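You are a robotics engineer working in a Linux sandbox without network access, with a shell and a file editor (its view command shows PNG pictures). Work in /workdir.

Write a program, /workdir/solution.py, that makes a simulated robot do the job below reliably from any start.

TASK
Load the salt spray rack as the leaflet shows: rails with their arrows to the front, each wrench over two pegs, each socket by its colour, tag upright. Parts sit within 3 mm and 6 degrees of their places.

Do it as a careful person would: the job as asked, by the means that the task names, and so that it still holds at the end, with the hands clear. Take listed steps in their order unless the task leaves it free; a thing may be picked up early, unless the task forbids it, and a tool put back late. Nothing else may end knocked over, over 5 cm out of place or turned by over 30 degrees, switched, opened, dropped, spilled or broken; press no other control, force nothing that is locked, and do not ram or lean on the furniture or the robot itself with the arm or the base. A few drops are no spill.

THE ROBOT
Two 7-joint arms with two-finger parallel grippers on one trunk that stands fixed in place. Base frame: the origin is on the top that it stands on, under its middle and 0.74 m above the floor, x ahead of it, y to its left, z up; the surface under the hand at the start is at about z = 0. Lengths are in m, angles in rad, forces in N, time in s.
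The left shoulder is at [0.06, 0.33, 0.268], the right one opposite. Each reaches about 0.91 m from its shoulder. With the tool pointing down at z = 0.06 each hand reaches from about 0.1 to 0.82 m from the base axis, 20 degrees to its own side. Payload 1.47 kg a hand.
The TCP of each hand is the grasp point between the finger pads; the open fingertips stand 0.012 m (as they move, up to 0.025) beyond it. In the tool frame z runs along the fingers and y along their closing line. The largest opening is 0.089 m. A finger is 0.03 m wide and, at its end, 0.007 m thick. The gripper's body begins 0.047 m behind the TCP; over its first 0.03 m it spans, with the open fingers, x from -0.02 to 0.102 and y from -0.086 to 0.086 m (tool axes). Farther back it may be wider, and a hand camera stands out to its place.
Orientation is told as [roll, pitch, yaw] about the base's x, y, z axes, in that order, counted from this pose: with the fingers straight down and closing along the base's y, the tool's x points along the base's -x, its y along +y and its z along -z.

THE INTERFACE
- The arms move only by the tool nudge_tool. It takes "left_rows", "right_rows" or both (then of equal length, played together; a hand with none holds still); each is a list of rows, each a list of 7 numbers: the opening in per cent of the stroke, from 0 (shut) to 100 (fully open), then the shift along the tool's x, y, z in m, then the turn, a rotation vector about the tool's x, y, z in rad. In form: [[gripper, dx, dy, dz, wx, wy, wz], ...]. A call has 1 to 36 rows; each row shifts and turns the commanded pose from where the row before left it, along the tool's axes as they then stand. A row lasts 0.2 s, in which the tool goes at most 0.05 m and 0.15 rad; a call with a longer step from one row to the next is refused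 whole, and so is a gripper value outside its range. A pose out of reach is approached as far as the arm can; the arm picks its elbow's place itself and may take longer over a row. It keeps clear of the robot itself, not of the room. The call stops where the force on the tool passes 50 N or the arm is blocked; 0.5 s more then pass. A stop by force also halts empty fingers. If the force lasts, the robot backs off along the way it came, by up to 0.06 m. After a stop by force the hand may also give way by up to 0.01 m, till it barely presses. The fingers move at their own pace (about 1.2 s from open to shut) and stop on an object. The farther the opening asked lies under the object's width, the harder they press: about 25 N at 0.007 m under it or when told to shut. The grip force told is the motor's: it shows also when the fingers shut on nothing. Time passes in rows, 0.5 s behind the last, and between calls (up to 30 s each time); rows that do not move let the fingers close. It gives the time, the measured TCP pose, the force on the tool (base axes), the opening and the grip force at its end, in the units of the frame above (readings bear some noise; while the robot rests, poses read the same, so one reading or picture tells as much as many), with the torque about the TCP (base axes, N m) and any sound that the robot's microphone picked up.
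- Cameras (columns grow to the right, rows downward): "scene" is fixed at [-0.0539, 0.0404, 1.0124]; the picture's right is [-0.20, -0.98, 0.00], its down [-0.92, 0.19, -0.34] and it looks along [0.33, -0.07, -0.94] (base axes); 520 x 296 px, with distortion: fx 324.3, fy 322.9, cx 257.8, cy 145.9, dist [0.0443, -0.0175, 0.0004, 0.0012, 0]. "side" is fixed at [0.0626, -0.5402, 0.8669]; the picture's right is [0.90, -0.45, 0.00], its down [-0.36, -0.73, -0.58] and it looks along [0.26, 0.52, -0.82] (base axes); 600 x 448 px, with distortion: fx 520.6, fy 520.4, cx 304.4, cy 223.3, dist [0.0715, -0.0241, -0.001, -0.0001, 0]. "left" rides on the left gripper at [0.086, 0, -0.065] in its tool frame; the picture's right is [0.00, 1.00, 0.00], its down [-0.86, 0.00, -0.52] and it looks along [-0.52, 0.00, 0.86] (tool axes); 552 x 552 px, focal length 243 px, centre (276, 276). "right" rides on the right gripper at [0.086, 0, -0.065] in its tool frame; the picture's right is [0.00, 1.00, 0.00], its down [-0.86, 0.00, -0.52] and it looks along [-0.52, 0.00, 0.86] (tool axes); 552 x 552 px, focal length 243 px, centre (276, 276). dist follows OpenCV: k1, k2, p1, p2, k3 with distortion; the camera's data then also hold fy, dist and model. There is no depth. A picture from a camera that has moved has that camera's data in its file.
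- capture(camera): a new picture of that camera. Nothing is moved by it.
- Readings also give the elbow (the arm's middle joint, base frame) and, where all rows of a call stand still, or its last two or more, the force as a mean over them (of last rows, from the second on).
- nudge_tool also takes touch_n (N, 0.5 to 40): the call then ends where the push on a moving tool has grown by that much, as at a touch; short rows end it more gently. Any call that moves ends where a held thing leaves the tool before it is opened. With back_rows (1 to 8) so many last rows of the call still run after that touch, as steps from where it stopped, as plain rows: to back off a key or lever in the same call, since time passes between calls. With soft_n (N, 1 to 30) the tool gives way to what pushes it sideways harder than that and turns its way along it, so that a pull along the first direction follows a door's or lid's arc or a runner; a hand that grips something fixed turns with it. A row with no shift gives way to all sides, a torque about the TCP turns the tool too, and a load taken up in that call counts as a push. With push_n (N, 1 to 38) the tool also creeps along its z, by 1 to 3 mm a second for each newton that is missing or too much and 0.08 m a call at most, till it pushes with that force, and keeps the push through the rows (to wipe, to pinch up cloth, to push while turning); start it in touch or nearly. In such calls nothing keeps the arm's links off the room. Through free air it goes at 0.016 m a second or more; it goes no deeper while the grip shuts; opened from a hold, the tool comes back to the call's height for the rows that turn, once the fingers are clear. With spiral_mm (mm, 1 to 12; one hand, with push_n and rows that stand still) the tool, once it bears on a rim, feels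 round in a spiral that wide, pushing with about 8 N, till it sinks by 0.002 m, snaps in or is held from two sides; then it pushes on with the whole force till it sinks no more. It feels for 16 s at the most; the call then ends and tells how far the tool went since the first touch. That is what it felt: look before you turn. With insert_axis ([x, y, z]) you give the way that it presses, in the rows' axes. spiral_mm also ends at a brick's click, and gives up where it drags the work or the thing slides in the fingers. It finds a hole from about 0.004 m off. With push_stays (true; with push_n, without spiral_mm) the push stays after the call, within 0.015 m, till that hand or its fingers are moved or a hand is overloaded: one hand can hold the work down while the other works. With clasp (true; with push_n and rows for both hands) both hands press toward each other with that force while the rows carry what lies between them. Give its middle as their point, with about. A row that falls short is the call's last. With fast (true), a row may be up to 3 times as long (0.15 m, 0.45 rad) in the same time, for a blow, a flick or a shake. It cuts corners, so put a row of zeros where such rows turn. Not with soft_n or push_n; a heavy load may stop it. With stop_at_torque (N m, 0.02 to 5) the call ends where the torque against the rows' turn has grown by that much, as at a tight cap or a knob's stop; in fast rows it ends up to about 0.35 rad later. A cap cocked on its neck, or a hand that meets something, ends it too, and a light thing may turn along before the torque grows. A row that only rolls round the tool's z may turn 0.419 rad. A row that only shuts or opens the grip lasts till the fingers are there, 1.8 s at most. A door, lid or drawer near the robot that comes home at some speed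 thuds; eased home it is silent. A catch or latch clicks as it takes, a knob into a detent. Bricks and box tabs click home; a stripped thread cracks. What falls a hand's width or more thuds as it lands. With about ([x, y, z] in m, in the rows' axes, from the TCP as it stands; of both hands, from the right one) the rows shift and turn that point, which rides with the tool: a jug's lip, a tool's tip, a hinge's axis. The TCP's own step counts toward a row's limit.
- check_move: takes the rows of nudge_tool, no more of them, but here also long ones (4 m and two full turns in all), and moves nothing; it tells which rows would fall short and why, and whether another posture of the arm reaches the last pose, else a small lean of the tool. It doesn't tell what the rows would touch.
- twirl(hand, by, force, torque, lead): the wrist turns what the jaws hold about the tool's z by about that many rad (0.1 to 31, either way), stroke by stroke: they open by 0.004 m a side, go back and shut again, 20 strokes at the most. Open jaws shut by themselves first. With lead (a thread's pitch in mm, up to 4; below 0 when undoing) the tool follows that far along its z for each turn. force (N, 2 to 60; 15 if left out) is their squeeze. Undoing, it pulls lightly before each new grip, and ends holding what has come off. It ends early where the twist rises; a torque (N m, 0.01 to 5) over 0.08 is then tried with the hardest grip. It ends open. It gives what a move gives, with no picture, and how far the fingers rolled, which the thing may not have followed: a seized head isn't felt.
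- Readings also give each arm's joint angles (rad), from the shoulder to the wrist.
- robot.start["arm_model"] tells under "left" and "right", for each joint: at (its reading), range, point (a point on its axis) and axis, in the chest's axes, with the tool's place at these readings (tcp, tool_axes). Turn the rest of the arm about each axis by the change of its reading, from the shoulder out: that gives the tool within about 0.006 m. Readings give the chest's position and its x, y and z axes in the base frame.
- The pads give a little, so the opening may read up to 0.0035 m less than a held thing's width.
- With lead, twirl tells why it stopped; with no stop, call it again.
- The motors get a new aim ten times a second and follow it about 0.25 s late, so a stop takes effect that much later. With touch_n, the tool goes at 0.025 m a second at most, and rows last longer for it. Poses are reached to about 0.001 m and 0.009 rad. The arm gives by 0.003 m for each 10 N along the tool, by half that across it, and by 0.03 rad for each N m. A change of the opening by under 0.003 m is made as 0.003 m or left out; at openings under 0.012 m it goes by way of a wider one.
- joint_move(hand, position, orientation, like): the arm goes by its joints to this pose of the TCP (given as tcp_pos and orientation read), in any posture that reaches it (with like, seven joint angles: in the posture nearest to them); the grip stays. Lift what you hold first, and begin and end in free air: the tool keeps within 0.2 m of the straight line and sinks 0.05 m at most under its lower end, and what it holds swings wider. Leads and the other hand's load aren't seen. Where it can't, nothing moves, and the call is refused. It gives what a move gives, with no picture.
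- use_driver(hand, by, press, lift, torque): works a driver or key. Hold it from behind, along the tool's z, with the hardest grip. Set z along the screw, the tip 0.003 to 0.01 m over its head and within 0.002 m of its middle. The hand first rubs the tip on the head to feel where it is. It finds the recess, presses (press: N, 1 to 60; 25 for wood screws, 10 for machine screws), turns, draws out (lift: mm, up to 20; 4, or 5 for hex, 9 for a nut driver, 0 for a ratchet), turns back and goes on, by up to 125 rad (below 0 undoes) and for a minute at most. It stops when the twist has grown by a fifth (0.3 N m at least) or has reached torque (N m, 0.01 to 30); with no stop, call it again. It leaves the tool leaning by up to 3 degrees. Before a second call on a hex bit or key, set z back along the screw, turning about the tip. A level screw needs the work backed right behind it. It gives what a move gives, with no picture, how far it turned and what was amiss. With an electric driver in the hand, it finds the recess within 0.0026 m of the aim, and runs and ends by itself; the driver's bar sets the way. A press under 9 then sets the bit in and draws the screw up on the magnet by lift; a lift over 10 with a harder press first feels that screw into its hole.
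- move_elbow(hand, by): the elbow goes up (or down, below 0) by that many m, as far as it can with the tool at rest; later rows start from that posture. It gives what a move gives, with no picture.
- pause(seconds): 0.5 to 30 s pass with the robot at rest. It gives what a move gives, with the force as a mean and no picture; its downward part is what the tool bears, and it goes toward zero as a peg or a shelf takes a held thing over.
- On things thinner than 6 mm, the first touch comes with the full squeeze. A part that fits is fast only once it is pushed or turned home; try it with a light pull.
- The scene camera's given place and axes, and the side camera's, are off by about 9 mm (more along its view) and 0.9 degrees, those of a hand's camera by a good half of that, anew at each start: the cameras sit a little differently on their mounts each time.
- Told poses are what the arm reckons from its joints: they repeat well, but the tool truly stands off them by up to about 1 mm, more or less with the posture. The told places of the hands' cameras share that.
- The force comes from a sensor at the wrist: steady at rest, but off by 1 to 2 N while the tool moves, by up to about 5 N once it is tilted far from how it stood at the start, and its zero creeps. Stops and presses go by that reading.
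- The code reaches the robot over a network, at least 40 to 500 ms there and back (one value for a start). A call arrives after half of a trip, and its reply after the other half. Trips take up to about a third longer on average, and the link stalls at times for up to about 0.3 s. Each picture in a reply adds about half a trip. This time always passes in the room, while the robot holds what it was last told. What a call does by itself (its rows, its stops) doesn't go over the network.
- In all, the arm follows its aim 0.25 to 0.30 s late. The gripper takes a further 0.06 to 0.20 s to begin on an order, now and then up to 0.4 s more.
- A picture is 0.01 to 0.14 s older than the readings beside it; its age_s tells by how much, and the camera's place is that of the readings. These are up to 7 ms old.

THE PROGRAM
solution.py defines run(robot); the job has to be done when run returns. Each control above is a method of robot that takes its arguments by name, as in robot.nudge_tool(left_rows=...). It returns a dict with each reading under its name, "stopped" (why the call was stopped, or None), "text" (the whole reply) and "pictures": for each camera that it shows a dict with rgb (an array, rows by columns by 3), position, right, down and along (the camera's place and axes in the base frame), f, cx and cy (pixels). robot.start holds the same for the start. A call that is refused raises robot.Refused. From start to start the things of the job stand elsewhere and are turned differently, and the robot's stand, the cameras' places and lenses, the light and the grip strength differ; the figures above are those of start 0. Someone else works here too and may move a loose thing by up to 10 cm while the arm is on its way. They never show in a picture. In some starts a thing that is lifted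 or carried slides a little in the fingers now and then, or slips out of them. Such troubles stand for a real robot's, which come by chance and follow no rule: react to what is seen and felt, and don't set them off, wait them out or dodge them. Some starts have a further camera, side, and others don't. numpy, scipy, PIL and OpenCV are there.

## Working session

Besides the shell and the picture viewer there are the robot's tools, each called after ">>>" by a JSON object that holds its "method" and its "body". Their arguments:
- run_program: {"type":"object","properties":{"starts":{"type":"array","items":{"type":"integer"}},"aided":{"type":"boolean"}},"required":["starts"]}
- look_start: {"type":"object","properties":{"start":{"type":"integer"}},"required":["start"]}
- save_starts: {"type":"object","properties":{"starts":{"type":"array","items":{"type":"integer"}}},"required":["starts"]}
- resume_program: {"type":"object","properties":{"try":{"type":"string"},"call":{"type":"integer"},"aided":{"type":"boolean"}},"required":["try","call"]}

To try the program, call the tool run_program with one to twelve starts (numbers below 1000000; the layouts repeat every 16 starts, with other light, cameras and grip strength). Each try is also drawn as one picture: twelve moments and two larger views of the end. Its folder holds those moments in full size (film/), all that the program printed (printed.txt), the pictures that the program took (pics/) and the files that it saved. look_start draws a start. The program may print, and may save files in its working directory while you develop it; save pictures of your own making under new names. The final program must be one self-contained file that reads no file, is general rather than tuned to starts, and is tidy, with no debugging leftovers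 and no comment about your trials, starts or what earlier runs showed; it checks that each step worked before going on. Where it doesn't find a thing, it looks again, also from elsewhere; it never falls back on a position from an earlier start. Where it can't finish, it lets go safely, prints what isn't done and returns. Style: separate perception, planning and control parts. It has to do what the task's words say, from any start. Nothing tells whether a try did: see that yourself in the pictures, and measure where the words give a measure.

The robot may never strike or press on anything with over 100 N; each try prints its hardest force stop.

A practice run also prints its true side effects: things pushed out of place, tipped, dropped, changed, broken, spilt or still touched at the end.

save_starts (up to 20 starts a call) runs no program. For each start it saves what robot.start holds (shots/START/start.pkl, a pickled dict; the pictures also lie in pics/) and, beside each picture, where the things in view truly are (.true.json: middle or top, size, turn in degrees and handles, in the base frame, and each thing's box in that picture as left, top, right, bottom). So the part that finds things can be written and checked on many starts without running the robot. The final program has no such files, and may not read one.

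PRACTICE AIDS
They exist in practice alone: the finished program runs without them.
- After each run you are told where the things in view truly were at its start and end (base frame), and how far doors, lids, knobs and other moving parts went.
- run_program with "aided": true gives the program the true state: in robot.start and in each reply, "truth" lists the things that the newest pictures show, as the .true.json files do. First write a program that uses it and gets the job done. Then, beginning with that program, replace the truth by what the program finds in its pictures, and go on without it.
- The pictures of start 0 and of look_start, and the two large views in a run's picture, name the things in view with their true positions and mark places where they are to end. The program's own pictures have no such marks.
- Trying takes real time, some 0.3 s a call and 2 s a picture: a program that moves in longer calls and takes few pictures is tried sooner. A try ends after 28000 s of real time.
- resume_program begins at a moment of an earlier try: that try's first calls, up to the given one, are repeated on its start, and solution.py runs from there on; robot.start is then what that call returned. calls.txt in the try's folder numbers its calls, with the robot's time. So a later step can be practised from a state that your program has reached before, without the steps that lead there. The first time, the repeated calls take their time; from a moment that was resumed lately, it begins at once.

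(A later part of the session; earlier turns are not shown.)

```bash
cd /workdir && cat src/25_hand.py src/30_view.py src/35_search.py
```

```text
# ======================================================================================
# The hand
# ======================================================================================

STROKE = 0.0889
PALM = np.array([((-27, -54, -60), (27, 54, -45))]) * MM
BACK_OF_HAND = np.array([((-38, -54, -170), (38, 54, -60)), ((-60, -25, -125), (-30, 25, -80)),
                         ((30, -15, -105), (75, 15, -76)), ((71, -15, -105), (109, 15, -61)),
                         ((-48, -48, -290), (48, 48, -170))]) * MM


def tool_pose(position, yaw, lean=(0, 0, 0)):
    return pose(position, turn(lean) @ turn((0, 0, yaw)) @ DOWN)


def fingertip(gap):
    """How far the fingertips stand beyond the TCP: they swing forward as they close."""
    return np.sqrt(0.055 ** 2 - (gap / 2 - 0.009) ** 2) - 0.030


def finger_boxes(gap):
    """Lower and upper corners of the boxes that make up the fingers, in the tool's frame."""
    y, z = gap / 2 / MM, fingertip(gap) / MM
    finger = [(15, 6.5, 0, 42), (8.5, 12.5, 7, 42), (15, 19, 34, 54), (15, 36, 46, 66), (18, 52, 57, 90)]
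    boxes = [((-half, low, z - top), (half, high, z - bottom))
             for half, out, bottom, top in finger for low, high in ((y, y + out), (-y - out, -y))]
    return np.array(boxes) * MM


def hand_boxes(gap):
    return np.vstack([finger_boxes(gap), PALM, BACK_OF_HAND])


# ======================================================================================
# Perception 1: pictures, and shapes fitted to their edges
# ======================================================================================

# Each paint's ranges of warmth (red over blue), hue (green per warmth) and lightness.
# They are logarithms, counted from the colour of the table.
ANY = (-9, 9)
PAINTS = {'blue': ((-9, -0.27), ANY, ANY), 'gold': ((0.2, 9), (0.14, 0.8), ANY),
          'orange': ((0.33, 9), (-0.25, 0.1), ANY), 'wood': ((0.18, 0.62), (-0.1, 0.14), ANY),
          'red': ((0.25, 9), (-9, -0.28), ANY), 'black': ((-0.27, 0.18), ANY, (-9, -0.68)),
          'white': ((-0.19, -0.035), ANY, (-0.45, 9)), 'slate': ((-0.27, -0.11), ANY, (-0.6, 0.02)),
          'silver': ((-0.27, 0.09), ANY, (-0.65, 9))}


def within(values, low, high, softness):
    margin = np.minimum((values - low) / softness(low), (high - values) / softness(high))
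    return np.clip(margin + 0.5, 0, 1)


def tones_of(image):
    """Warmth, greenness and lightness of each pixel."""
    red, green, blue = np.moveaxis(np.log(image + 8), -1, 0)
    return np.stack([red - blue, green - (red + blue) / 2, (red + green + blue) / 3], -1)


@dataclass
class Camera:
    """What is learnt about a hand camera: how it truly sits on its mount, and its colour cast."""
    correction: np.ndarray = field(default_factory=pose)
    tints: list = field(default_factory=list)


class View:
    """One picture of a hand camera."""

    def __init__(self, picture, camera, tool, gap):
        self.camera, self.tool, self.gap = camera, tool, gap
        axes = np.c_[picture['right'], picture['down'], picture['along']]
        self.told = pose(picture['position'], Rotation.from_matrix(axes).as_matrix())
        self.focal, self.centre = picture['f'], np.array([picture['cx'], picture['cy']]) - 0.5
        self.image = cv2.GaussianBlur(np.asarray(picture['rgb'], np.float32), (0, 0), 0.7)
        self.mask_hand()
        steps = np.linalg.norm(self.image[:, 1:] - self.image[:, :-1], axis=2)
        self.noise = np.median(steps[self.free[:, 1:] > 0]) + 0.3
        self.paints = {}
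        tones = tones_of(self.image[self.free > 0][::7])
        self.dull = tones[(np.abs(tones[:, 0] - 0.15) < 0.25) & (tones[:, 2] > 4.2)]
        if self.eye[2] > 0.3 and len(self.dull):
            table = np.abs(self.dull[:, 0] - np.percentile(self.dull[:, 0], 72)) < 0.04
            camera.tints.append(np.median(self.dull[table, :2], axis=0))

    @property
    def pose(self):
        return self.told @ self.camera.correction

    @property
    def eye(self):
        return self.pose[:3, 3]

    @cached_property
    def tones(self):
        """The pixels' tones, counted from the table's: it is the warmest of the large dull surfaces."""
        tint = np.median(self.camera.tints, axis=0)
        table = np.abs(self.dull[:, 0] - tint[0]) < 0.04
        lightness = np.median(self.dull[table, 2]) if table.sum() > 500 else np.log(185)
        return tones_of(self.image) - np.float32([*tint, lightness])

    def paint(self, colour):
        """How well each pixel has that paint's colour, from 0 to 1."""
        if colour not in self.paints:
            warmth, green, light = np.moveaxis(self.tones, -1, 0)
            warmths, hues, lights = PAINTS[colour]
            self.paints[colour] = (within(warmth, *warmths, lambda bound: 0.03 + 0.3 * abs(bound))
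                                   * within(green / np.maximum(warmth, 0.25), *hues, lambda bound: 0.1)
                                   * within(light, *lights, lambda bound: 0.15))
        return self.paints[colour]

    def pixels(self, local):
        """Projects points given in the camera's frame."""
        return local[..., :2] / np.maximum(local[..., 2:], 1e-3) * self.focal + self.centre

    def project(self, points):
        return self.pixels(apply(inverse(self.pose), points))

    def mask(self, corners):
        """Takes a convex solid out of the free part of the picture."""
        hull = cv2.convexHull(np.clip(self.project(corners), -1e4, 1e4).astype(np.int32))
        cv2.fillConvexPoly(self.free, hull, 0)
        cv2.polylines(self.free, [hull], True, 0, 5)

    def mask_hand(self):
        """Marks the part of the picture that the hand's own fingers and body leave free."""
        self.free = np.zeros(self.image.shape[:2], np.uint8)
        self.free[3:-3, 3:-3] = 1
        for box in (*finger_boxes(self.gap), *PALM):
            self.mask(apply(self.tool, list(itertools.product(*box.T))))

    def without(self, bodies):
        """The view with these bodies masked, so that nothing else is taken to be where they are."""
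        view = copy.copy(self)
        view.free = self.free.copy()
        for corners in (apply(body.pose, hull) for body in bodies for hull in body.shape.hulls):
            if ((corners - self.eye) @ self.pose[:3, 2]).min() > 0.01:
                view.mask(corners)
        return view

    def shows(self, points, blockers=()):
        """Which points lie in the free part of the picture, with none of the bodies before them."""
        column, row = np.clip(np.rint(self.project(points)), 0, len(self.free) - 1).astype(int).T
        shown = self.free[row, column] > 0
        for body in blockers:
            if shown.any() and body.near_sight(points[shown], self.eye):
                local = inverse(body.pose)
                shown[shown] = ~body.shape.hides(apply(local, points[shown]), apply(local, self.eye), 0.4 * MM)
        return shown

    def crossings(self, pixels, normals, reach):
        """Offsets and strengths (0 to 1) of the edges that cross each normal within the reach."""
        offsets = np.arange(-reach - 1, reach + 1.1, 0.5)
        lines = pixels[:, None] + offsets[:, None] * normals[:, None]
        sideways = normals[:, None, ::-1] * (1, -1)
        left, middle, right = (sample(self.image, lines + k * sideways) for k in (-1, 0, 1))
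        profile = (left + middle + right) / 3
        slope = np.linalg.norm(profile[:, 2:] - profile[:, :-2], axis=2)
        aslant = np.linalg.norm(left - right, axis=2)[:, 2:-2] / 2
        before, here, after = slope[:, :-2], slope[:, 1:-1], slope[:, 2:]
        peak = (here > before) & (here >= after) & (here > 1.5 * self.noise)
        offsets = offsets[2:-2] + 0.25 * (before - after) / np.where(peak, before - 2 * here + after, -1)
        strength = here ** 2 / (here ** 2 + (3 * self.noise) ** 2 + 4 * aslant ** 2)
        return np.where(peak, offsets, 0), np.where(peak, strength, 0)


def sample(image, pixels, interpolation=cv2.INTER_CUBIC):
    pixels = np.asarray(pixels, np.float32)
    return cv2.remap(image, pixels[..., 0], pixels[..., 1], interpolation, borderMode=cv2.BORDER_REPLICATE)


@dataclass(eq=False)
class Body:
    """A shape at a place."""
    shape: Shape
    pose: np.ndarray

    @property
    def middle(self):
        return apply(self.pose, self.shape.middle)

    @property
    def skin(self):
        return apply(self.pose, self.shape.skin)

    def near_sight(self, points, eye):
        """Whether the body may stand between the eye and any of the points."""
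        centre = self.middle - eye
        rays = points - eye
        along = np.clip(rays @ centre / (rays ** 2).sum(1), 0, 1)
        return np.linalg.norm(centre - along[:, None] * rays, axis=1).min() < self.shape.radius


class Match:
    """A body's visible edges in one view, with the picture's edges that lie near them."""

    def __init__(self, body, view, reach, blockers=()):
        self.view = view
        eye = apply(inverse(body.pose), view.eye)
        points, tangents, real = body.shape.edges_from(eye)
        real[real] = view.shows(apply(body.pose, points[real]), blockers)
        real[real] = ~body.shape.hides(points[real], eye)
        self.points, self.tangents = apply(body.pose, points[real]), tangents[real]
        self.size = len(self.points)
        if not self.size:
            return
        local = apply(inverse(view.pose), self.points)
        pixels = view.pixels(local)
        stride = view.project(apply(body.pose, points[real] + MM * tangents[real])) - pixels
        normals = unit(stride)[:, ::-1] * (1, -1)
        self.weight = np.minimum(1, np.linalg.norm(stride, axis=1) * body.shape.spacing / 2.5)
        self.offsets, self.strength = view.crossings(pixels, normals, reach)
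        slope = np.c_[normals, -(normals * local[:, :2]).sum(1) / local[:, 2]] * view.focal / local[:, 2:]
        self.slope = slope @ view.pose[:3, :3].T

    def rates(self, frame):
        """Pixels that each edge point moves across its edge as the body shifts and turns in a frame."""
        slope = self.slope @ frame[:3, :3]
        return np.c_[slope, np.cross(apply(inverse(frame), self.points), slope)]

    def pull(self, moved, blur):
        """Where the picture's edges draw the points, once they have moved so far, and how firmly."""
        near = self.strength * np.exp(-0.5 * ((self.offsets - moved[:, None]) / blur) ** 2)
        total = near.sum(1)
        return (near * self.offsets).sum(1) / (total + 1e-9), self.weight * total / (total + 0.25)

    def support(self):
        """The summed strength of the picture's edges that lie on the body's."""
        return self.weight @ (self.strength * np.exp(-0.5 * (self.offsets / 0.9) ** 2)).max(1)


def as_seen(body, view):
    """The edges of the body that face the view, each drawn to where the picture shows it."""
    shape, match = Shape(spacing=body.shape.spacing), Match(body, view, 2)
    shape.corners = body.shape.corners
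    if match.size:
        nearness = match.strength * np.exp(-0.5 * match.offsets ** 2)
        offsets = match.offsets[np.arange(match.size), nearness.argmax(1)] * (nearness.max(1) > 0.25)
        points = match.points + match.slope * (offsets / (match.slope ** 2).sum(1))[:, None]
        shape.points, shape.tangents = apply(inverse(body.pose), points), match.tangents
    return shape


def settle(matches, rates, slack, spent, reach):
    """The step of the unknowns that lays the matches on their edges, and the spread that is left.

    The unknowns are held within their slack, of which earlier steps have spent a part.
    """
    step, prior = np.zeros(len(slack)), np.diag(1 / np.square(slack))
    for blur in np.geomspace(reach / 1.7, max(reach / 4, 0.6), 7):
        normal, drive = prior.copy(), -prior @ spent
        for match, rate in zip(matches, rates):
            goal, weight = match.pull(rate @ step, blur)
            normal += rate.T @ (rate * weight[:, None]) / blur ** 2
            drive += rate.T @ (weight * goal) / blur ** 2
        step = np.linalg.solve(normal, drive)
    return step, np.linalg.inv(normal)


def stepped(step):
    return pose(step[:3], turn(step[3:]))


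def slack_of(shift, tilt, lift=None, spin=None):
    """Slack in mm and degrees: level shift, tilt, rise and turn about z."""
    lift, spin = shift if lift is None else lift, tilt if spin is None else spin
    return np.maximum(np.r_[np.array([shift, shift, lift]) * MM, np.array([tilt, tilt, spin]) * DEG], 1e-6)


def fit(body, views, slack, reaches=(4, 2.5, 2), blockers=(), axes=None, riders=()):
    """The body, moved within the slack (along the given axes) to where the views show it and its riders."""
    group, spent = [body, *riders], np.zeros(6)
    for reach in reaches:
        matches = [Match(member, view, reach, [*blockers, *(other for other in group if other is not member)])
                   for member, view in itertools.product(group, views)]
        matches = [match for match in matches if match.size]
        frame = pose(group[0].middle, axes)
        step, _ = settle(matches, [match.rates(frame) for match in matches], slack, spent, reach)
        group = [Body(member.shape, frame @ stepped(step) @ inverse(frame) @ member.pose) for member in group]
        spent += step
    return group[0]


def calibrate(bodies, views, reaches):
    """Moves the bodies on the table and corrects the cameras' mounts until all views agree."""
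    cameras = list({id(view.camera): view.camera for view in views}.values())
    groups = [*bodies, *cameras, *views]
    slack = np.concatenate([slack_of(20, 0, 0, 5)] * len(bodies) + [slack_of(5, 0.6)] * len(cameras)
                           + [slack_of(0.06, 0.005)] * len(views))
    column = {id(group): slice(6 * k, 6 * k + 6) for k, group in enumerate(groups)}
    for reach in reaches:
        matches, rates = [], []
        for body, view in itertools.product(bodies, views):
            match = Match(body, view, reach, [other for other in bodies if other is not body])
            if match.size:
                rate = np.zeros((match.size, len(slack)))
                rate[:, column[id(body)]] = match.rates(pose(body.pose[:3, 3]))
                rate[:, column[id(view)]] = rate[:, column[id(view.camera)]] = -match.rates(view.pose)
                matches.append(match)
                rates.append(rate)
        step, _ = settle(matches, rates, slack, 0 * slack, reach)
        for body in bodies:
            own = step[column[id(body)]]
            body.pose = pose(body.pose[:3, 3] + own[:3], turn(own[3:]) @ body.pose[:3, :3])
        for camera in cameras:
            camera.correction = camera.correction @ stepped(step[column[id(camera)]])
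    for view in views:
        view.mask_hand()


# ======================================================================================
# Perception 2: searching the table for a thing
# ======================================================================================

class Mosaic:
    """The views laid over each other on a level grid. At a thing's own heights they agree on it."""

    def __init__(self, views, area, cell):
        self.views, self.cell = views, cell
        self.origin = np.array(area[0], float)
        self.size = tuple(int(count) for count in (np.array(area[1]) - self.origin) / cell + 1)
        self.images = [cv2.GaussianBlur(view.image, (0, 0), 0.3 * cell * view.focal / view.eye[2])
                       for view in views]
        self.layers = {}

    def laid(self, view, image, height):
        corner = np.c_[(self.cell, 0, 0), (0, self.cell, 0), (*self.origin, height) - view.eye]
        lens = np.array([[view.focal, 0, view.centre[0]], [0, view.focal, view.centre[1]], [0, 0, 1]])
        return cv2.warpPerspective(image, lens @ view.pose[:3, :3].T @ corner, self.size,
                                   flags=cv2.INTER_LINEAR | cv2.WARP_INVERSE_MAP)

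    def shares(self, height):
        """Each view's share in each cell: near views count most."""
        if (height, 'shares') not in self.layers:
            x, y = (self.origin[k] + self.cell * np.arange(self.size[k], dtype=np.float32) for k in (0, 1))
            weights = []
            for view in self.views:
                seen = cv2.erode(self.laid(view, view.free, height), None) * (view.eye[2] > height + 0.03)
                reach = (x - view.eye[0]) ** 2 + (y[:, None] - view.eye[1]) ** 2 + (height - view.eye[2]) ** 2
                weights.append((seen / reach).astype(np.float32))
            self.layers[height, 'shares'] = np.array(weights) / (sum(weights) + 1.5)
        return self.layers[height, 'shares']

    def layer(self, height, colour=None):
        """A paint's colour at that height or, with none, the edges as doubled-angle vectors."""
        if (height, colour) not in self.layers:
            total = 0
            for view, image, share in zip(self.views, self.images, self.shares(height)):
                if colour:
                    total += share * self.laid(view, view.paint(colour), height)
                    continue
                flat = self.laid(view, image, height)
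                dx, dy = (cv2.Sobel(flat, -1, *order, scale=1 / 8) for order in ((1, 0), (0, 1)))
                xx, yy, xy = (np.einsum('ijk,ijk->ij', *pair) for pair in ((dx, dx), (dy, dy), (dx, dy)))
                total += share / (xx + yy + 120) * np.array([xx - yy, 2 * xy])
            self.layers[height, colour] = total
        return self.layers[height, colour]

    def template(self, shape, rest):
        """What shows of a resting shape from above: (point, layer, weight, edge's angle) for each mark."""
        eye = apply(inverse(rest), (0, 0, 50))
        points, tangents, real = shape.edges_from(eye)
        real &= ~shape.hides(points, eye) & (np.abs(tangents @ rest[2, :3]) < 0.9)
        groups = [(None, points[real], tangents[real] @ rest[:3, :3].T, 90)]
        colours = sorted(set(shape.paint) - {None})
        groups += [(colour, shape.skin[shape.paint == colour], None, 40 // len(colours)) for colour in colours]
        marks, step = [], 1.5 * self.cell
        for colour, points, tangents, count in groups:
            chosen = np.random.default_rng(0).permutation(len(points))[:count]
            for k, point in zip(chosen, apply(rest, points[chosen])):
                layer = self.layer(step * round(point[2] / step), colour)
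                weight = (0.4 / len(colours) if colour else 1) / len(chosen)
                marks.append((point, layer, weight, None if colour else np.arctan2(*tangents[k, 1::-1])))
        return marks

    def places(self, shape, rest, period, count):
        """The most likely poses of a shape that rests in the given way, turned by up to the period."""
        marks = self.template(shape, rest)
        width, height = self.size
        best, best_yaw = np.full((height, width), -1, np.float32), np.zeros((height, width))
        pad = int(max(np.linalg.norm(mark[0][:2]) for mark in marks) / self.cell) + 2
        for yaw in np.linspace(0, period, int(period * max(pad / 2, 7)) + 1, endpoint=False):
            total, spin = np.zeros((height + 2 * pad, width + 2 * pad), np.float32), turn((0, 0, yaw))
            for point, layer, weight, angle in marks:
                column, row = pad - np.rint((spin @ point)[:2] / self.cell).astype(int)
                window = total[row:row + height, column:column + width]
                if angle is None:
                    cv2.scaleAdd(layer, weight, window, window)
                else:
                    cv2.scaleAdd(layer[0], -weight * np.cos(2 * (angle + yaw)), window, window)
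                    cv2.scaleAdd(layer[1], -weight * np.sin(2 * (angle + yaw)), window, window)
            score = total[pad:-pad, pad:-pad]
            best_yaw[score > best] = yaw
            np.maximum(best, score, out=best)
        rows, columns = np.nonzero(best == cv2.dilate(best, np.ones((9, 9))))
        order = np.argsort(-best[rows, columns])[:count]
        return [(best[row, column], flat_pose(*self.origin + self.cell * np.array([column, row]), 0,
                                              best_yaw[row, column]) @ rest)
                for row, column in zip(rows[order], columns[order])]


def likeness(body, views, blockers=()):
    """How well the views show the body's edges and its colours, each from 0 to 1."""
    shape, edges, colours = body.shape, np.array([0, 8.0]), {}
    step = max(1, len(shape.skin) // 400)
    skin, paint = shape.skin[::step], shape.paint[::step]
    for view in views:
        match = Match(body, view, 2, blockers)
        if not match.size:
            continue
        edges += match.support(), match.weight.sum()
        shown = view.shows(apply(body.pose, skin), blockers)
        shown[shown] = ~shape.hides(skin[shown], apply(inverse(body.pose), view.eye))
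        for colour in set(paint[shown]) - {None}:
            pixels = view.project(apply(body.pose, skin[shown & (paint == colour)]))
            colours.setdefault(colour, []).extend(sample(view.paint(colour), [pixels], cv2.INTER_LINEAR)[0])
    return edges[0] / edges[1], np.mean([np.mean(values) for values in colours.values()] or [0])
```

```bash
cd /workdir && cat src/40_scene.py src/50_plan.py
```

```text
# ======================================================================================
# Perception 3: the scene
# ======================================================================================

TABLE = np.array([(-0.12, -0.68), (0.8, 0.65)])
ROBOT = Body(robot_shape(), pose())
NOWHERE = pose((0, 0, -10))
FOUND, GONE = 0.36, 0.24                # the credit that shows a thing to be at a place, or not to be there
RESTING, SEATED, FALLEN = slack_of(4, 0.3, 0.4, 5), slack_of(1.5, 0.5, 0.3, 2), slack_of(4, 6, 3, 6)
WIDE, NEAR = (10, 6, 4, 2.5, 2), (4, 2.5, 2)


def credit(body, views, blockers=()):
    edges, colours = likeness(body, views, blockers)
    return edges * min(1, colours / 0.6)


def overlap(a, b):
    """Whether two bodies take up the same room."""
    if np.linalg.norm(a.middle - b.middle) > a.shape.radius + b.shape.radius:
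        return False
    return any(np.mean(one.shape.clearance(apply(inverse(one.pose), other.skin[::5])) < 0.5 * MM) > 0.4
               for one, other in ((a, b), (b, a)))


def borne(body, others):
    """Whether the body rests on something: it neither floats nor has sunk into the table."""
    points = np.vstack([apply(body.pose, body.shape.corners), body.skin])
    gaps = (other.shape.clearance(apply(inverse(other.pose), points)).min() for other in others
            if np.linalg.norm(other.middle - body.middle) < other.shape.radius + body.shape.radius)
    return points[:, 2].min() > -2.5 * MM and min([points[:, 2].min(), *gaps]) < 4 * MM


def around(point, reach):
    return np.clip([point[:2] - reach, point[:2] + reach], *TABLE)


@dataclass
class Find:
    """A place where a thing of that kind may be, and the slack that its way of resting leaves it."""
    credit: float
    pose: np.ndarray
    kind: Kind
    slack: np.ndarray

    @property
    def body(self):
        return Body(self.kind.shape, self.pose)


class Thing(Body):
    """A loose thing where it was last seen. It is lost until found, and once that place shows empty."""

    def __init__(self, kind):
        super().__init__(kind.shape, raised(NOWHERE, kind.stand))
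        self.kind, self.lost, self.fallen, self.slack = kind, True, False, RESTING
        self.mates = []                 # the things that go along with it

    def mates_at(self, place):
        return [Body(mate.shape, place @ inverse(self.pose) @ mate.pose) for mate in self.mates]

    def move(self, place):
        for mate, body in zip(self.mates, self.mates_at(place)):
            mate.pose = body.pose
        self.pose, self.lost = place, False

    def match(self, place, views, slack, reaches, blockers, axes=None):
        """The credit and the pose of its best fit to the views near that place."""
        body = fit(Body(self.shape, place), views, slack, reaches, blockers, axes, self.mates_at(place))
        return credit(body, views, [*blockers, *self.mates_at(body.pose)]), body.pose

    def finds(self, mosaic, ways, slacks):
        """Its fits at the most likely places of the mosaic, where it rests in one of the (pose, period) ways."""
        places = [entry for rest, period in ways for entry in mosaic.places(self.shape, rest, period, 8)]
        places = [place for _, place in sorted(places, key=lambda entry: -entry[0])[:20]
                  if likeness(Body(self.shape, place), mosaic.views)[1] > 0.2]
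        reaches = np.geomspace(2.8 * mosaic.cell / MM, 2.5, 4)
        return [Find(*self.match(place, mosaic.views, slack, reaches, ()), self.kind, slack)
                for place, slack in itertools.product(places, slacks)]

    def fallen_finds(self, mosaic, known):
        """The same for any way of resting. The best fits are shaken, in case they have caught on wrong edges."""
        def sound(finds):
            finds = [replace(find, credit=find.credit * (0.9 if find.slack is FALLEN else 1)) for find in finds
                     if borne(find.body, [*known, *self.mates_at(find.pose)])]
            return sorted(finds, key=lambda find: -find.credit)

        def shaken(find, change):
            frame = pose(find.body.middle)
            start = frame @ stepped(chance.normal(0, 0.6 * find.slack)) @ inverse(frame) @ find.pose @ change
            return Find(*self.match(start, mosaic.views, find.slack, NEAR, ()), self.kind, find.slack)

        kind, chance = self.kind, np.random.default_rng(0)
        rests = [flat_pose(0, 0, kind.stand), *kind.rests(np.array([0, PLATE, 28, 42]) * MM)]
        ways = [(rest, kind.period if rest[2, 2] ** 2 > 0.99 else 2 * np.pi) for rest in rests]
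        finds = sound(self.finds(mosaic, ways, [RESTING, FALLEN]))
        changes = list(itertools.islice(itertools.cycle(kind.lookalikes(True)), 16))
        for slack in (RESTING, FALLEN):
            best = [find for find in finds if find.slack is slack][:2 * all(find.credit < 0.7 for find in finds)]
            finds += sound(shaken(find, change) for find, change in itertools.product(best, changes))
        return finds

    def read_features(self, views, blockers):
        """Settles which it has of the poses that look nearly alike."""
        if len(changes := self.kind.lookalikes(self.fallen)) > 1:
            fits = [self.match(self.pose @ change, views, self.slack, NEAR, blockers) for change in changes]
            self.pose = max(fits, key=lambda entry: entry[0])[1]


class Hold:
    """A part in the hand. The camera rides with it, so its picture stays the same unless it slides."""
    STILL = np.array([0.01 * MM, MM, 0.01 * MM, 0.02 * DEG, 0.002 * DEG, 0.2 * DEG])     # along the tool's axes
    SLIDING = np.array([MM, 0.5 * MM, 3 * MM, 0.02 * DEG, 1.5 * DEG, 0.2 * DEG])

    def __init__(self, part, view):
        self.part, self.origin, self.gap = part, part.pose, view.gap
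        self.shape, self.pose = as_seen(part, view), inverse(view.tool) @ part.pose

    def update(self, view):
        """Brings the part's pose in the tool's frame up to date, and tells whether the view shows the part."""
        def fitted(drop, slack, reaches):
            body = fit(Body(self.shape, raised(view.tool @ self.pose, -drop)), [view], slack, reaches, (), view.tool)
            match = Match(body, view, 2)
            return match.support() / match.weight.sum() if match.size else 0, inverse(view.tool) @ body.pose

        still = fitted(0, self.STILL, NEAR)
        slid = max((fitted(drop * MM, self.SLIDING, WIDE[1:]) for drop in (0, 4, 8)), key=lambda entry: entry[0])
        support, self.pose = slid if slid[0] > still[0] + 0.15 else still
        return support > 0.33

    def tool_for(self, place):
        return place @ inverse(self.pose)


class Scene:
    def __init__(self):
        self.rack, self.tag_holder = Thing(RACK), Thing(TAG_HOLDER)
        self.parts = [Thing(step.kind) for step in STEPS]
        self.furniture = [Thing(kind) for kind in FURNITURE]
        self.of_kind(TAG)[0].mates = [self.tag_holder]

    def of_kind(self, kind):
        return [part for part in self.parts if part.kind is kind]

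    def others(self, *left_out):
        things = (self.rack, self.tag_holder, *self.furniture, *self.parts)
        return [ROBOT, *(thing for thing in things if thing.pose[2, 3] > -1 and thing not in left_out)]

    def find_rack(self, views):
        """Finds the rack before the cameras are calibrated, and calibrates them roughly on it."""
        for _, place in Mosaic(views, TABLE, 6 * MM).places(RACK.shape, pose(), RACK.period, 2):
            body = Body(RACK.shape, place)
            calibrate([body], views, (16, 12, 8, 5, 3))
            if credit(body, views) > FOUND:
                return self.rack.move(body.pose)
            for view in views:
                view.camera.correction = pose()

    def search(self, things, views, area=TABLE, fallen=False):
        """Searches the area for lost things: as they are laid out or, if fallen, resting in any way."""
        known = self.others(*things, *(mate for thing in things for mate in thing.mates))
        known = [body for body in known if body is ROBOT or body is self.tag_holder or not body.lost]
        open_views = [view.without(known) for view in views]
        mosaics = {cell: Mosaic(open_views, area, cell) for cell in (2.5 * MM, 6 * MM)}
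        finds = []
        for kind, thing in {thing.kind: thing for thing in things}.items():
            mosaic = mosaics[6 * MM if kind.shape.radius > 0.11 else 2.5 * MM]
            if fallen and kind.grips:
                finds += thing.fallen_finds(mosaic, known)
                goals = [self.rack.pose @ step.place for step in STEPS if step.kind is kind]
                finds += [Find(*thing.match(goal, views, SEATED, NEAR, known), kind, RESTING) for goal in goals]
            else:
                finds += thing.finds(mosaic, [(flat_pose(0, 0, kind.stand), kind.period)], [RESTING])
        for find in sorted(finds, key=lambda find: -find.credit):
            thing = next((thing for thing in things if thing.lost and thing.kind is find.kind), None)
            if thing and find.credit > FOUND and not any(overlap(find.body, other) for other in known):
                thing.move(find.pose)
                thing.fallen, thing.slack = fallen, find.slack
                thing.read_features(views, known)
                known.append(thing)

    def check(self, thing, views, slack=None, least=FOUND):
        """Refines a thing's pose from views that show it, or finds that it is lost."""
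        blockers = self.others(thing, *thing.mates)
        for reaches in (NEAR, WIDE):
            score, place = thing.match(thing.pose, views, thing.slack if slack is None else slack, reaches, blockers)
            if score > (0.5 if reaches is NEAR else least):
                return thing.move(place)
        thing.lost = True

    def check_rack(self, view):
        """Places the rack as this one view has it, which takes out the arm's error in its present posture."""
        self.rack.move(flat_pose(*self.rack.pose[:2, 3], 0, yaw_of(self.rack.pose)))
        self.check(self.rack, [view], slack_of(3, 0.1, 0.3, 2))

    def review(self, part, view):
        """Checks a part, and the loose ones around it that the view shows well. Some may have been moved."""
        self.check(part, [view])
        for other in self.parts:
            if other is not part and not other.lost and other not in self.rack.mates:
                blockers = self.others(other, *other.mates)
                if view.shows(other.skin[::4], blockers).mean() > 0.8 and credit(other, [view], blockers) < GONE:
                    self.check(other, [view], least=GONE)

    def goal(self, step):
        """Where a step's part belongs. The funnel goes by the tube, which has some play in its ring."""
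        goal = self.rack.pose @ step.place
        if step.kind is FUNNEL:
            tube = self.of_kind(TUBE)[0]
            goal[:2, 3] = apply(tube.pose, (0, 0, 68 * MM))[:2]
        return goal

    def sits(self, part, step):
        """Whether the part is in the step's place, well within the 3 mm and 6 degrees allowed."""
        if part.lost or part.kind is not step.kind:
            return False
        error = inverse(self.rack.pose @ step.place) @ part.pose
        twist = part.kind.period and np.abs(wrap(yaw_of(error) - part.kind.turns)).min()
        return (np.linalg.norm(apply(error, part.shape.middle) - part.shape.middle) < 2.7 * MM
                and max(twist, angle_between(error[:3, 2], Z)) < 5 * DEG)

    def steps_left(self):
        """The steps that are not done. The parts of the others now go along with the rack."""
        self.rack.mates = [part for part in self.parts if any(self.sits(part, step) for step in STEPS)]
        return [step for step in STEPS if not any(self.sits(part, step) for part in self.rack.mates)]


# ======================================================================================
# Planning: arm postures, grasps and routes
# ======================================================================================

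HOVER = 0.08                            # the hand looks from this far over a grasp, and arrives there
FAR = 0.04                              # more room than this is of no account


class Reach:
    """What one arm can do. Its twist is the roll of the wrist: 0 with the camera on the far side."""

    def __init__(self, side):
        self.sign = 1 if side == 'left' else -1
        self.shoulder = np.array([0.06, 0.33 * self.sign, 0.268])
        self.barred = []                # poses that the robot has told to be beyond it

    def polar(self, point):
        x, y = point[:2] - self.shoulder[:2]
        return np.hypot(x, y), np.arctan2(y, x)

    def point(self, radius, azimuth, height):
        return np.array([*self.shoulder[:2] + radius * np.array([np.cos(azimuth), np.sin(azimuth)]), height])

    def posture(self, tool):
        """The wrist's azimuth, its twist, and the tool's lean in the axes of its yaw."""
        lean = unit(np.cross(-Z, tool[:3, 2])) * angle_between(-Z, tool[:3, 2])
        yaw = yaw_of(turn(-lean) @ tool[:3, :3] @ DOWN)
        _, azimuth = self.polar(apply(tool, (0, 0, -0.247)))
        return azimuth, wrap(yaw - azimuth - np.pi), turn((0, 0, -yaw)) @ lean

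    def tool(self, position, azimuth, twist, lean=(0, 0, 0)):
        yaw = azimuth + np.pi + twist
        return tool_pose(position, yaw, turn((0, 0, yaw)) @ lean)

    def strain(self, tool):
        """The cost of the posture at that pose, which grows toward the arm's limits."""
        azimuth, twist, _ = self.posture(tool)
        outward = np.array([np.cos(azimuth), np.sin(azimuth), 0])
        wrist = apply(tool, (0, 0, -0.247)) - 0.076 * unit(outward - (outward @ tool[:3, 2]) * tool[:3, 2])
        span = np.linalg.norm(wrist - self.shoulder)
        forearm = np.linspace(self.shoulder, apply(tool, (0, 0, -0.247)), 12)[:, :2]
        margins = np.array([(span - 0.165) / 0.02, (0.632 - span) / 0.04, (2.85 - abs(twist)) / 0.6,
                            (2.3 - abs(azimuth)) / 0.3, ((wrist - self.shoulder) @ outward - 0.09) / 0.04,
                            (np.linalg.norm(forearm - MAST, axis=1).min() - 0.12) / 0.05,
                            (np.linalg.norm(forearm - self.shoulder[:2] * (1, -1), axis=1).min() - 0.19) / 0.08])
        if margins.min() < 0 or any(distance(tool, other) < 0.02 and angle_of(inverse(tool) @ other) < 0.2
                                    for other in self.barred):
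            return np.inf
        return 0.05 * abs(twist) + 2 * (np.clip(1 - margins, 0, 1) ** 2).sum()

    def arc(self, a, b):
        """Poses on the way from a to b: round the shoulder, and twisting within the wrist's range."""
        ends = [np.hstack([*self.polar(tool[:3, 3]), tool[2, 3], *self.posture(tool)]) for tool in (a, b)]
        radius, azimuth, height, wrist_azimuth, twist, *lean = ends[1] - ends[0]
        length = np.linalg.norm([radius, azimuth * max(ends[0][0], ends[1][0]), height])
        count = int(max(length / 0.042, np.hypot(wrist_azimuth + twist, np.linalg.norm(lean)) / 0.135)) + 1
        return [self.tool(self.point(*mix[:3]), mix[3], mix[4], mix[5:]) for mix in np.linspace(*ends, count + 1)[1:]]


def room(cloud, frame, boxes):
    """The least distance from the boxes, set in a frame, to the cloud's points."""
    local = apply(inverse(frame), cloud)
    local = local[((local > boxes.min((0, 1)) - FAR) & (local < boxes.max((0, 1)) + FAR)).all(1)]
    outside = np.maximum(np.maximum(boxes[:, 0] - local[:, None], local[:, None] - boxes[:, 1]), 0)
    return np.sqrt((outside ** 2).sum(2).min(initial=FAR ** 2))


def lowest(frame, boxes):
    return frame[2, 3] + (boxes * frame[2, :3]).min(1).sum(1).min()


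@dataclass(eq=False)
class Grasp:
    tool: np.ndarray                    # in the part's frame
    width: float
    gap: float                          # the opening with which the fingers come and go
    cost: float


@cache
def grasps_of(kind):
    grasps = []
    for grip, sign, pitch in itertools.product(kind.grips, (1, -1), np.arange(0, 360, 15) * DEG):
        y, width = sign * np.array(grip.axis, float), grip.width * MM
        z = turn(y * pitch) @ (X if y[2] else -Z)
        for rank, depth in enumerate(grip.depths):
            tool = pose(np.multiply(grip.middle, MM) + z * (depth * MM - fingertip(width)), np.c_[np.cross(y, z), y, z])
            if room(kind.shape.skin, tool, hand_boxes(width + 6 * MM)) > 2 * MM:
                grasps += [Grasp(tool, width, max(width + spare * MM, 13 * MM), grip.cost + 0.8 * rank + cost)
                           for spare, cost in ((13, 0), (6.5, 0.8))]
    return grasps


@dataclass(eq=False)
class Move:
    """A part picked up and put down by one arm."""
    reach: Reach
    part: Thing
    grasp: Grasp
    goal: np.ndarray
    cost: float
    final: bool = True                  # or is it only set down, to be taken anew?

    @property
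    def pick(self):
        return self.part.pose @ self.grasp.tool

    @property
    def place(self):
        return self.goal @ self.grasp.tool


class Planner:
    """Plans for the scene as it stands, but for the part that is to be moved."""

    def __init__(self, scene, part=None):
        self.part, self.rack = part, scene.rack
        self.cloud = np.vstack([body.skin for body in scene.others(part)])
        self.costs = {}

    def cost(self, reach, tool, grasp):
        """The cost of coming down to that pose with the fingers open, and of closing them there."""
        key = (reach.sign, grasp.gap, *(tool[:3].ravel() * 4000 + 0.37).astype(int))
        if key not in self.costs:
            cost = reach.strain(tool) + reach.strain(raised(tool, HOVER))
            boxes = np.vstack([hand_boxes(grasp.gap), finger_boxes(grasp.width)[:2]])
            for height, wanted in ((0, 9 * MM), (HOVER / 2, 15 * MM), (HOVER, 20 * MM)):
                if cost < np.inf:
                    spare = min(room(self.cloud, raised(tool, height), boxes), lowest(tool, boxes) + height)
                    cost += 5 * max(0, 1 - spare / wanted) ** 2 if spare > 1.1 * MM else np.inf
            self.costs[key] = cost
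        return self.costs[key]

    def best_move(self, start, goals, hands):
        """The cheapest move from a start to one of the (pose, cost) goals, by one of the (reach, pose, cost) hands."""
        def leaning(tool):
            return 3 * angle_between(tool[:3, 2], -Z) ** 2 + 10 * tool[2, 1] ** 2 if tool[2, 2] < -0.45 else np.inf

        best, limit = None, np.inf
        grasps = [(grasp.cost + leaning(start @ grasp.tool), grasp) for grasp in grasps_of(self.part.kind)]
        for (own, grasp), (reach, now, extra) in itertools.product(sorted(grasps, key=lambda pair: pair[0]), hands):
            if own + extra >= limit:
                continue
            pick = start @ grasp.tool
            so_far = own + extra + self.cost(reach, pick, grasp) + 0.25 * angle_of(inverse(now) @ pick) ** 0.5
            for goal, cost in goals if so_far < limit else ():
                place = goal @ grasp.tool
                cost += so_far + leaning(place) + 0.1 * angle_of(inverse(pick) @ place)
                if cost < limit and (cost := cost + self.cost(reach, place, grasp)) < limit:
                    best, limit = Move(reach, self.part, grasp, goal, cost), cost
        return best

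    def free_spots(self, count):
        """Places on the table, near the rack and the robot, with much room around them."""
        spots = np.array(list(itertools.product(np.arange(0.15, 0.5, 0.025), np.arange(-0.35, 0.5, 0.025))))
        spare = KDTree(self.cloud[:, :2]).query(spots)[0] - self.part.shape.radius
        worth = np.minimum(spare, 0.06) - 0.06 * np.linalg.norm(spots - self.rack.pose[:2, 3], axis=1)
        chosen = []
        for index in np.argsort(-worth):
            if spare[index] > 0.015 and all(np.linalg.norm(spots[index] - other) > 0.15 for other in chosen):
                chosen.append(spots[index])
        return chosen[:count]

    def plan(self, goal, hands):
        """The part's move to its goal or, if there is none, to a spot from where it can be taken on."""
        kind = self.part.kind
        goals = [(goal @ flat_pose(0, 0, 0, yaw), 0.7 * bool(kind.fine_period and np.cos(2 * np.pi * yaw / kind.fine_period) < 0.99))
                 for yaw in kind.turns]
        if move := self.best_move(self.part.pose, goals, hands):
            return move
        stops = [flat_pose(*spot, 0, yaw) @ rest for spot in self.free_spots(3) for rest in kind.rests([0])
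                 for yaw in np.arange(8) * np.pi / 4]
        for _ in range(2):
            goals = [(stop, onward.cost) for stop in stops if (onward := self.best_move(stop, goals, hands))]
            if move := self.best_move(self.part.pose, goals, hands):
                move.final = False
                return move

    def route(self, reach, start, end, gap, held=None):
        """Poses from start to end that keep the hand, and the part that it holds, well clear of things."""
        def cost_of(tool):
            spare = room(self.cloud, tool, hand_boxes(gap))
            if held is not None:
                corners = self.part.shape.corners
                spare = min(spare, room(self.cloud, tool @ held, np.array([(corners.min(0), corners.max(0))])))
            return min(0.02 * reach.strain(tool), 10) + 0.02 + (1 - spare / FAR) ** 2 + 30 * (spare < 5 * MM)

        best, limit = None, np.inf
        for height, detour in itertools.product((0, 0.14, 0.17, 0.21, 0.26, 0.32), (False, True)):
            stations = [raised(tool, max(0, height - tool[2, 3])) for tool in (start, end)]
            if detour:
                azimuth = np.mean([reach.polar(tool[:3, 3])[1] for tool in stations])
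                middle = reach.point(0.33, azimuth, max(tool[2, 3] for tool in stations))
                stations[1:1] = [reach.tool(middle, azimuth, *reach.posture(tool)[1:]) for tool in stations]
            path = [stations[0], *(tool for a, b in zip(stations, stations[1:]) for tool in reach.arc(a, b))]
            cost = 3 * height + detour
            for tool in path:
                cost += cost_of(tool) if cost < limit else 0
            if cost < limit:
                best, limit = [*path, end], cost
        return best

    def vantage(self, reach, spot, height, twist):
        """A pose from where the hand's camera looks down on the spot, as near to the wish as is safe."""
        radius, azimuth = reach.polar(spot)
        for rise, back in itertools.product((0, 0.05, 0.1, 0.16), (0, 0.05, 0.1, -0.05)):
            tool = reach.tool(reach.point(np.clip(radius, 0.29, 0.6) - back, azimuth, height + rise), azimuth, twist)
            tool = shifted(tool, -0.035 * tool[:3, 0])
            if reach.strain(tool) < 2.5 and room(self.cloud, tool, hand_boxes(STROKE)) > 0.03:
                return tool
```

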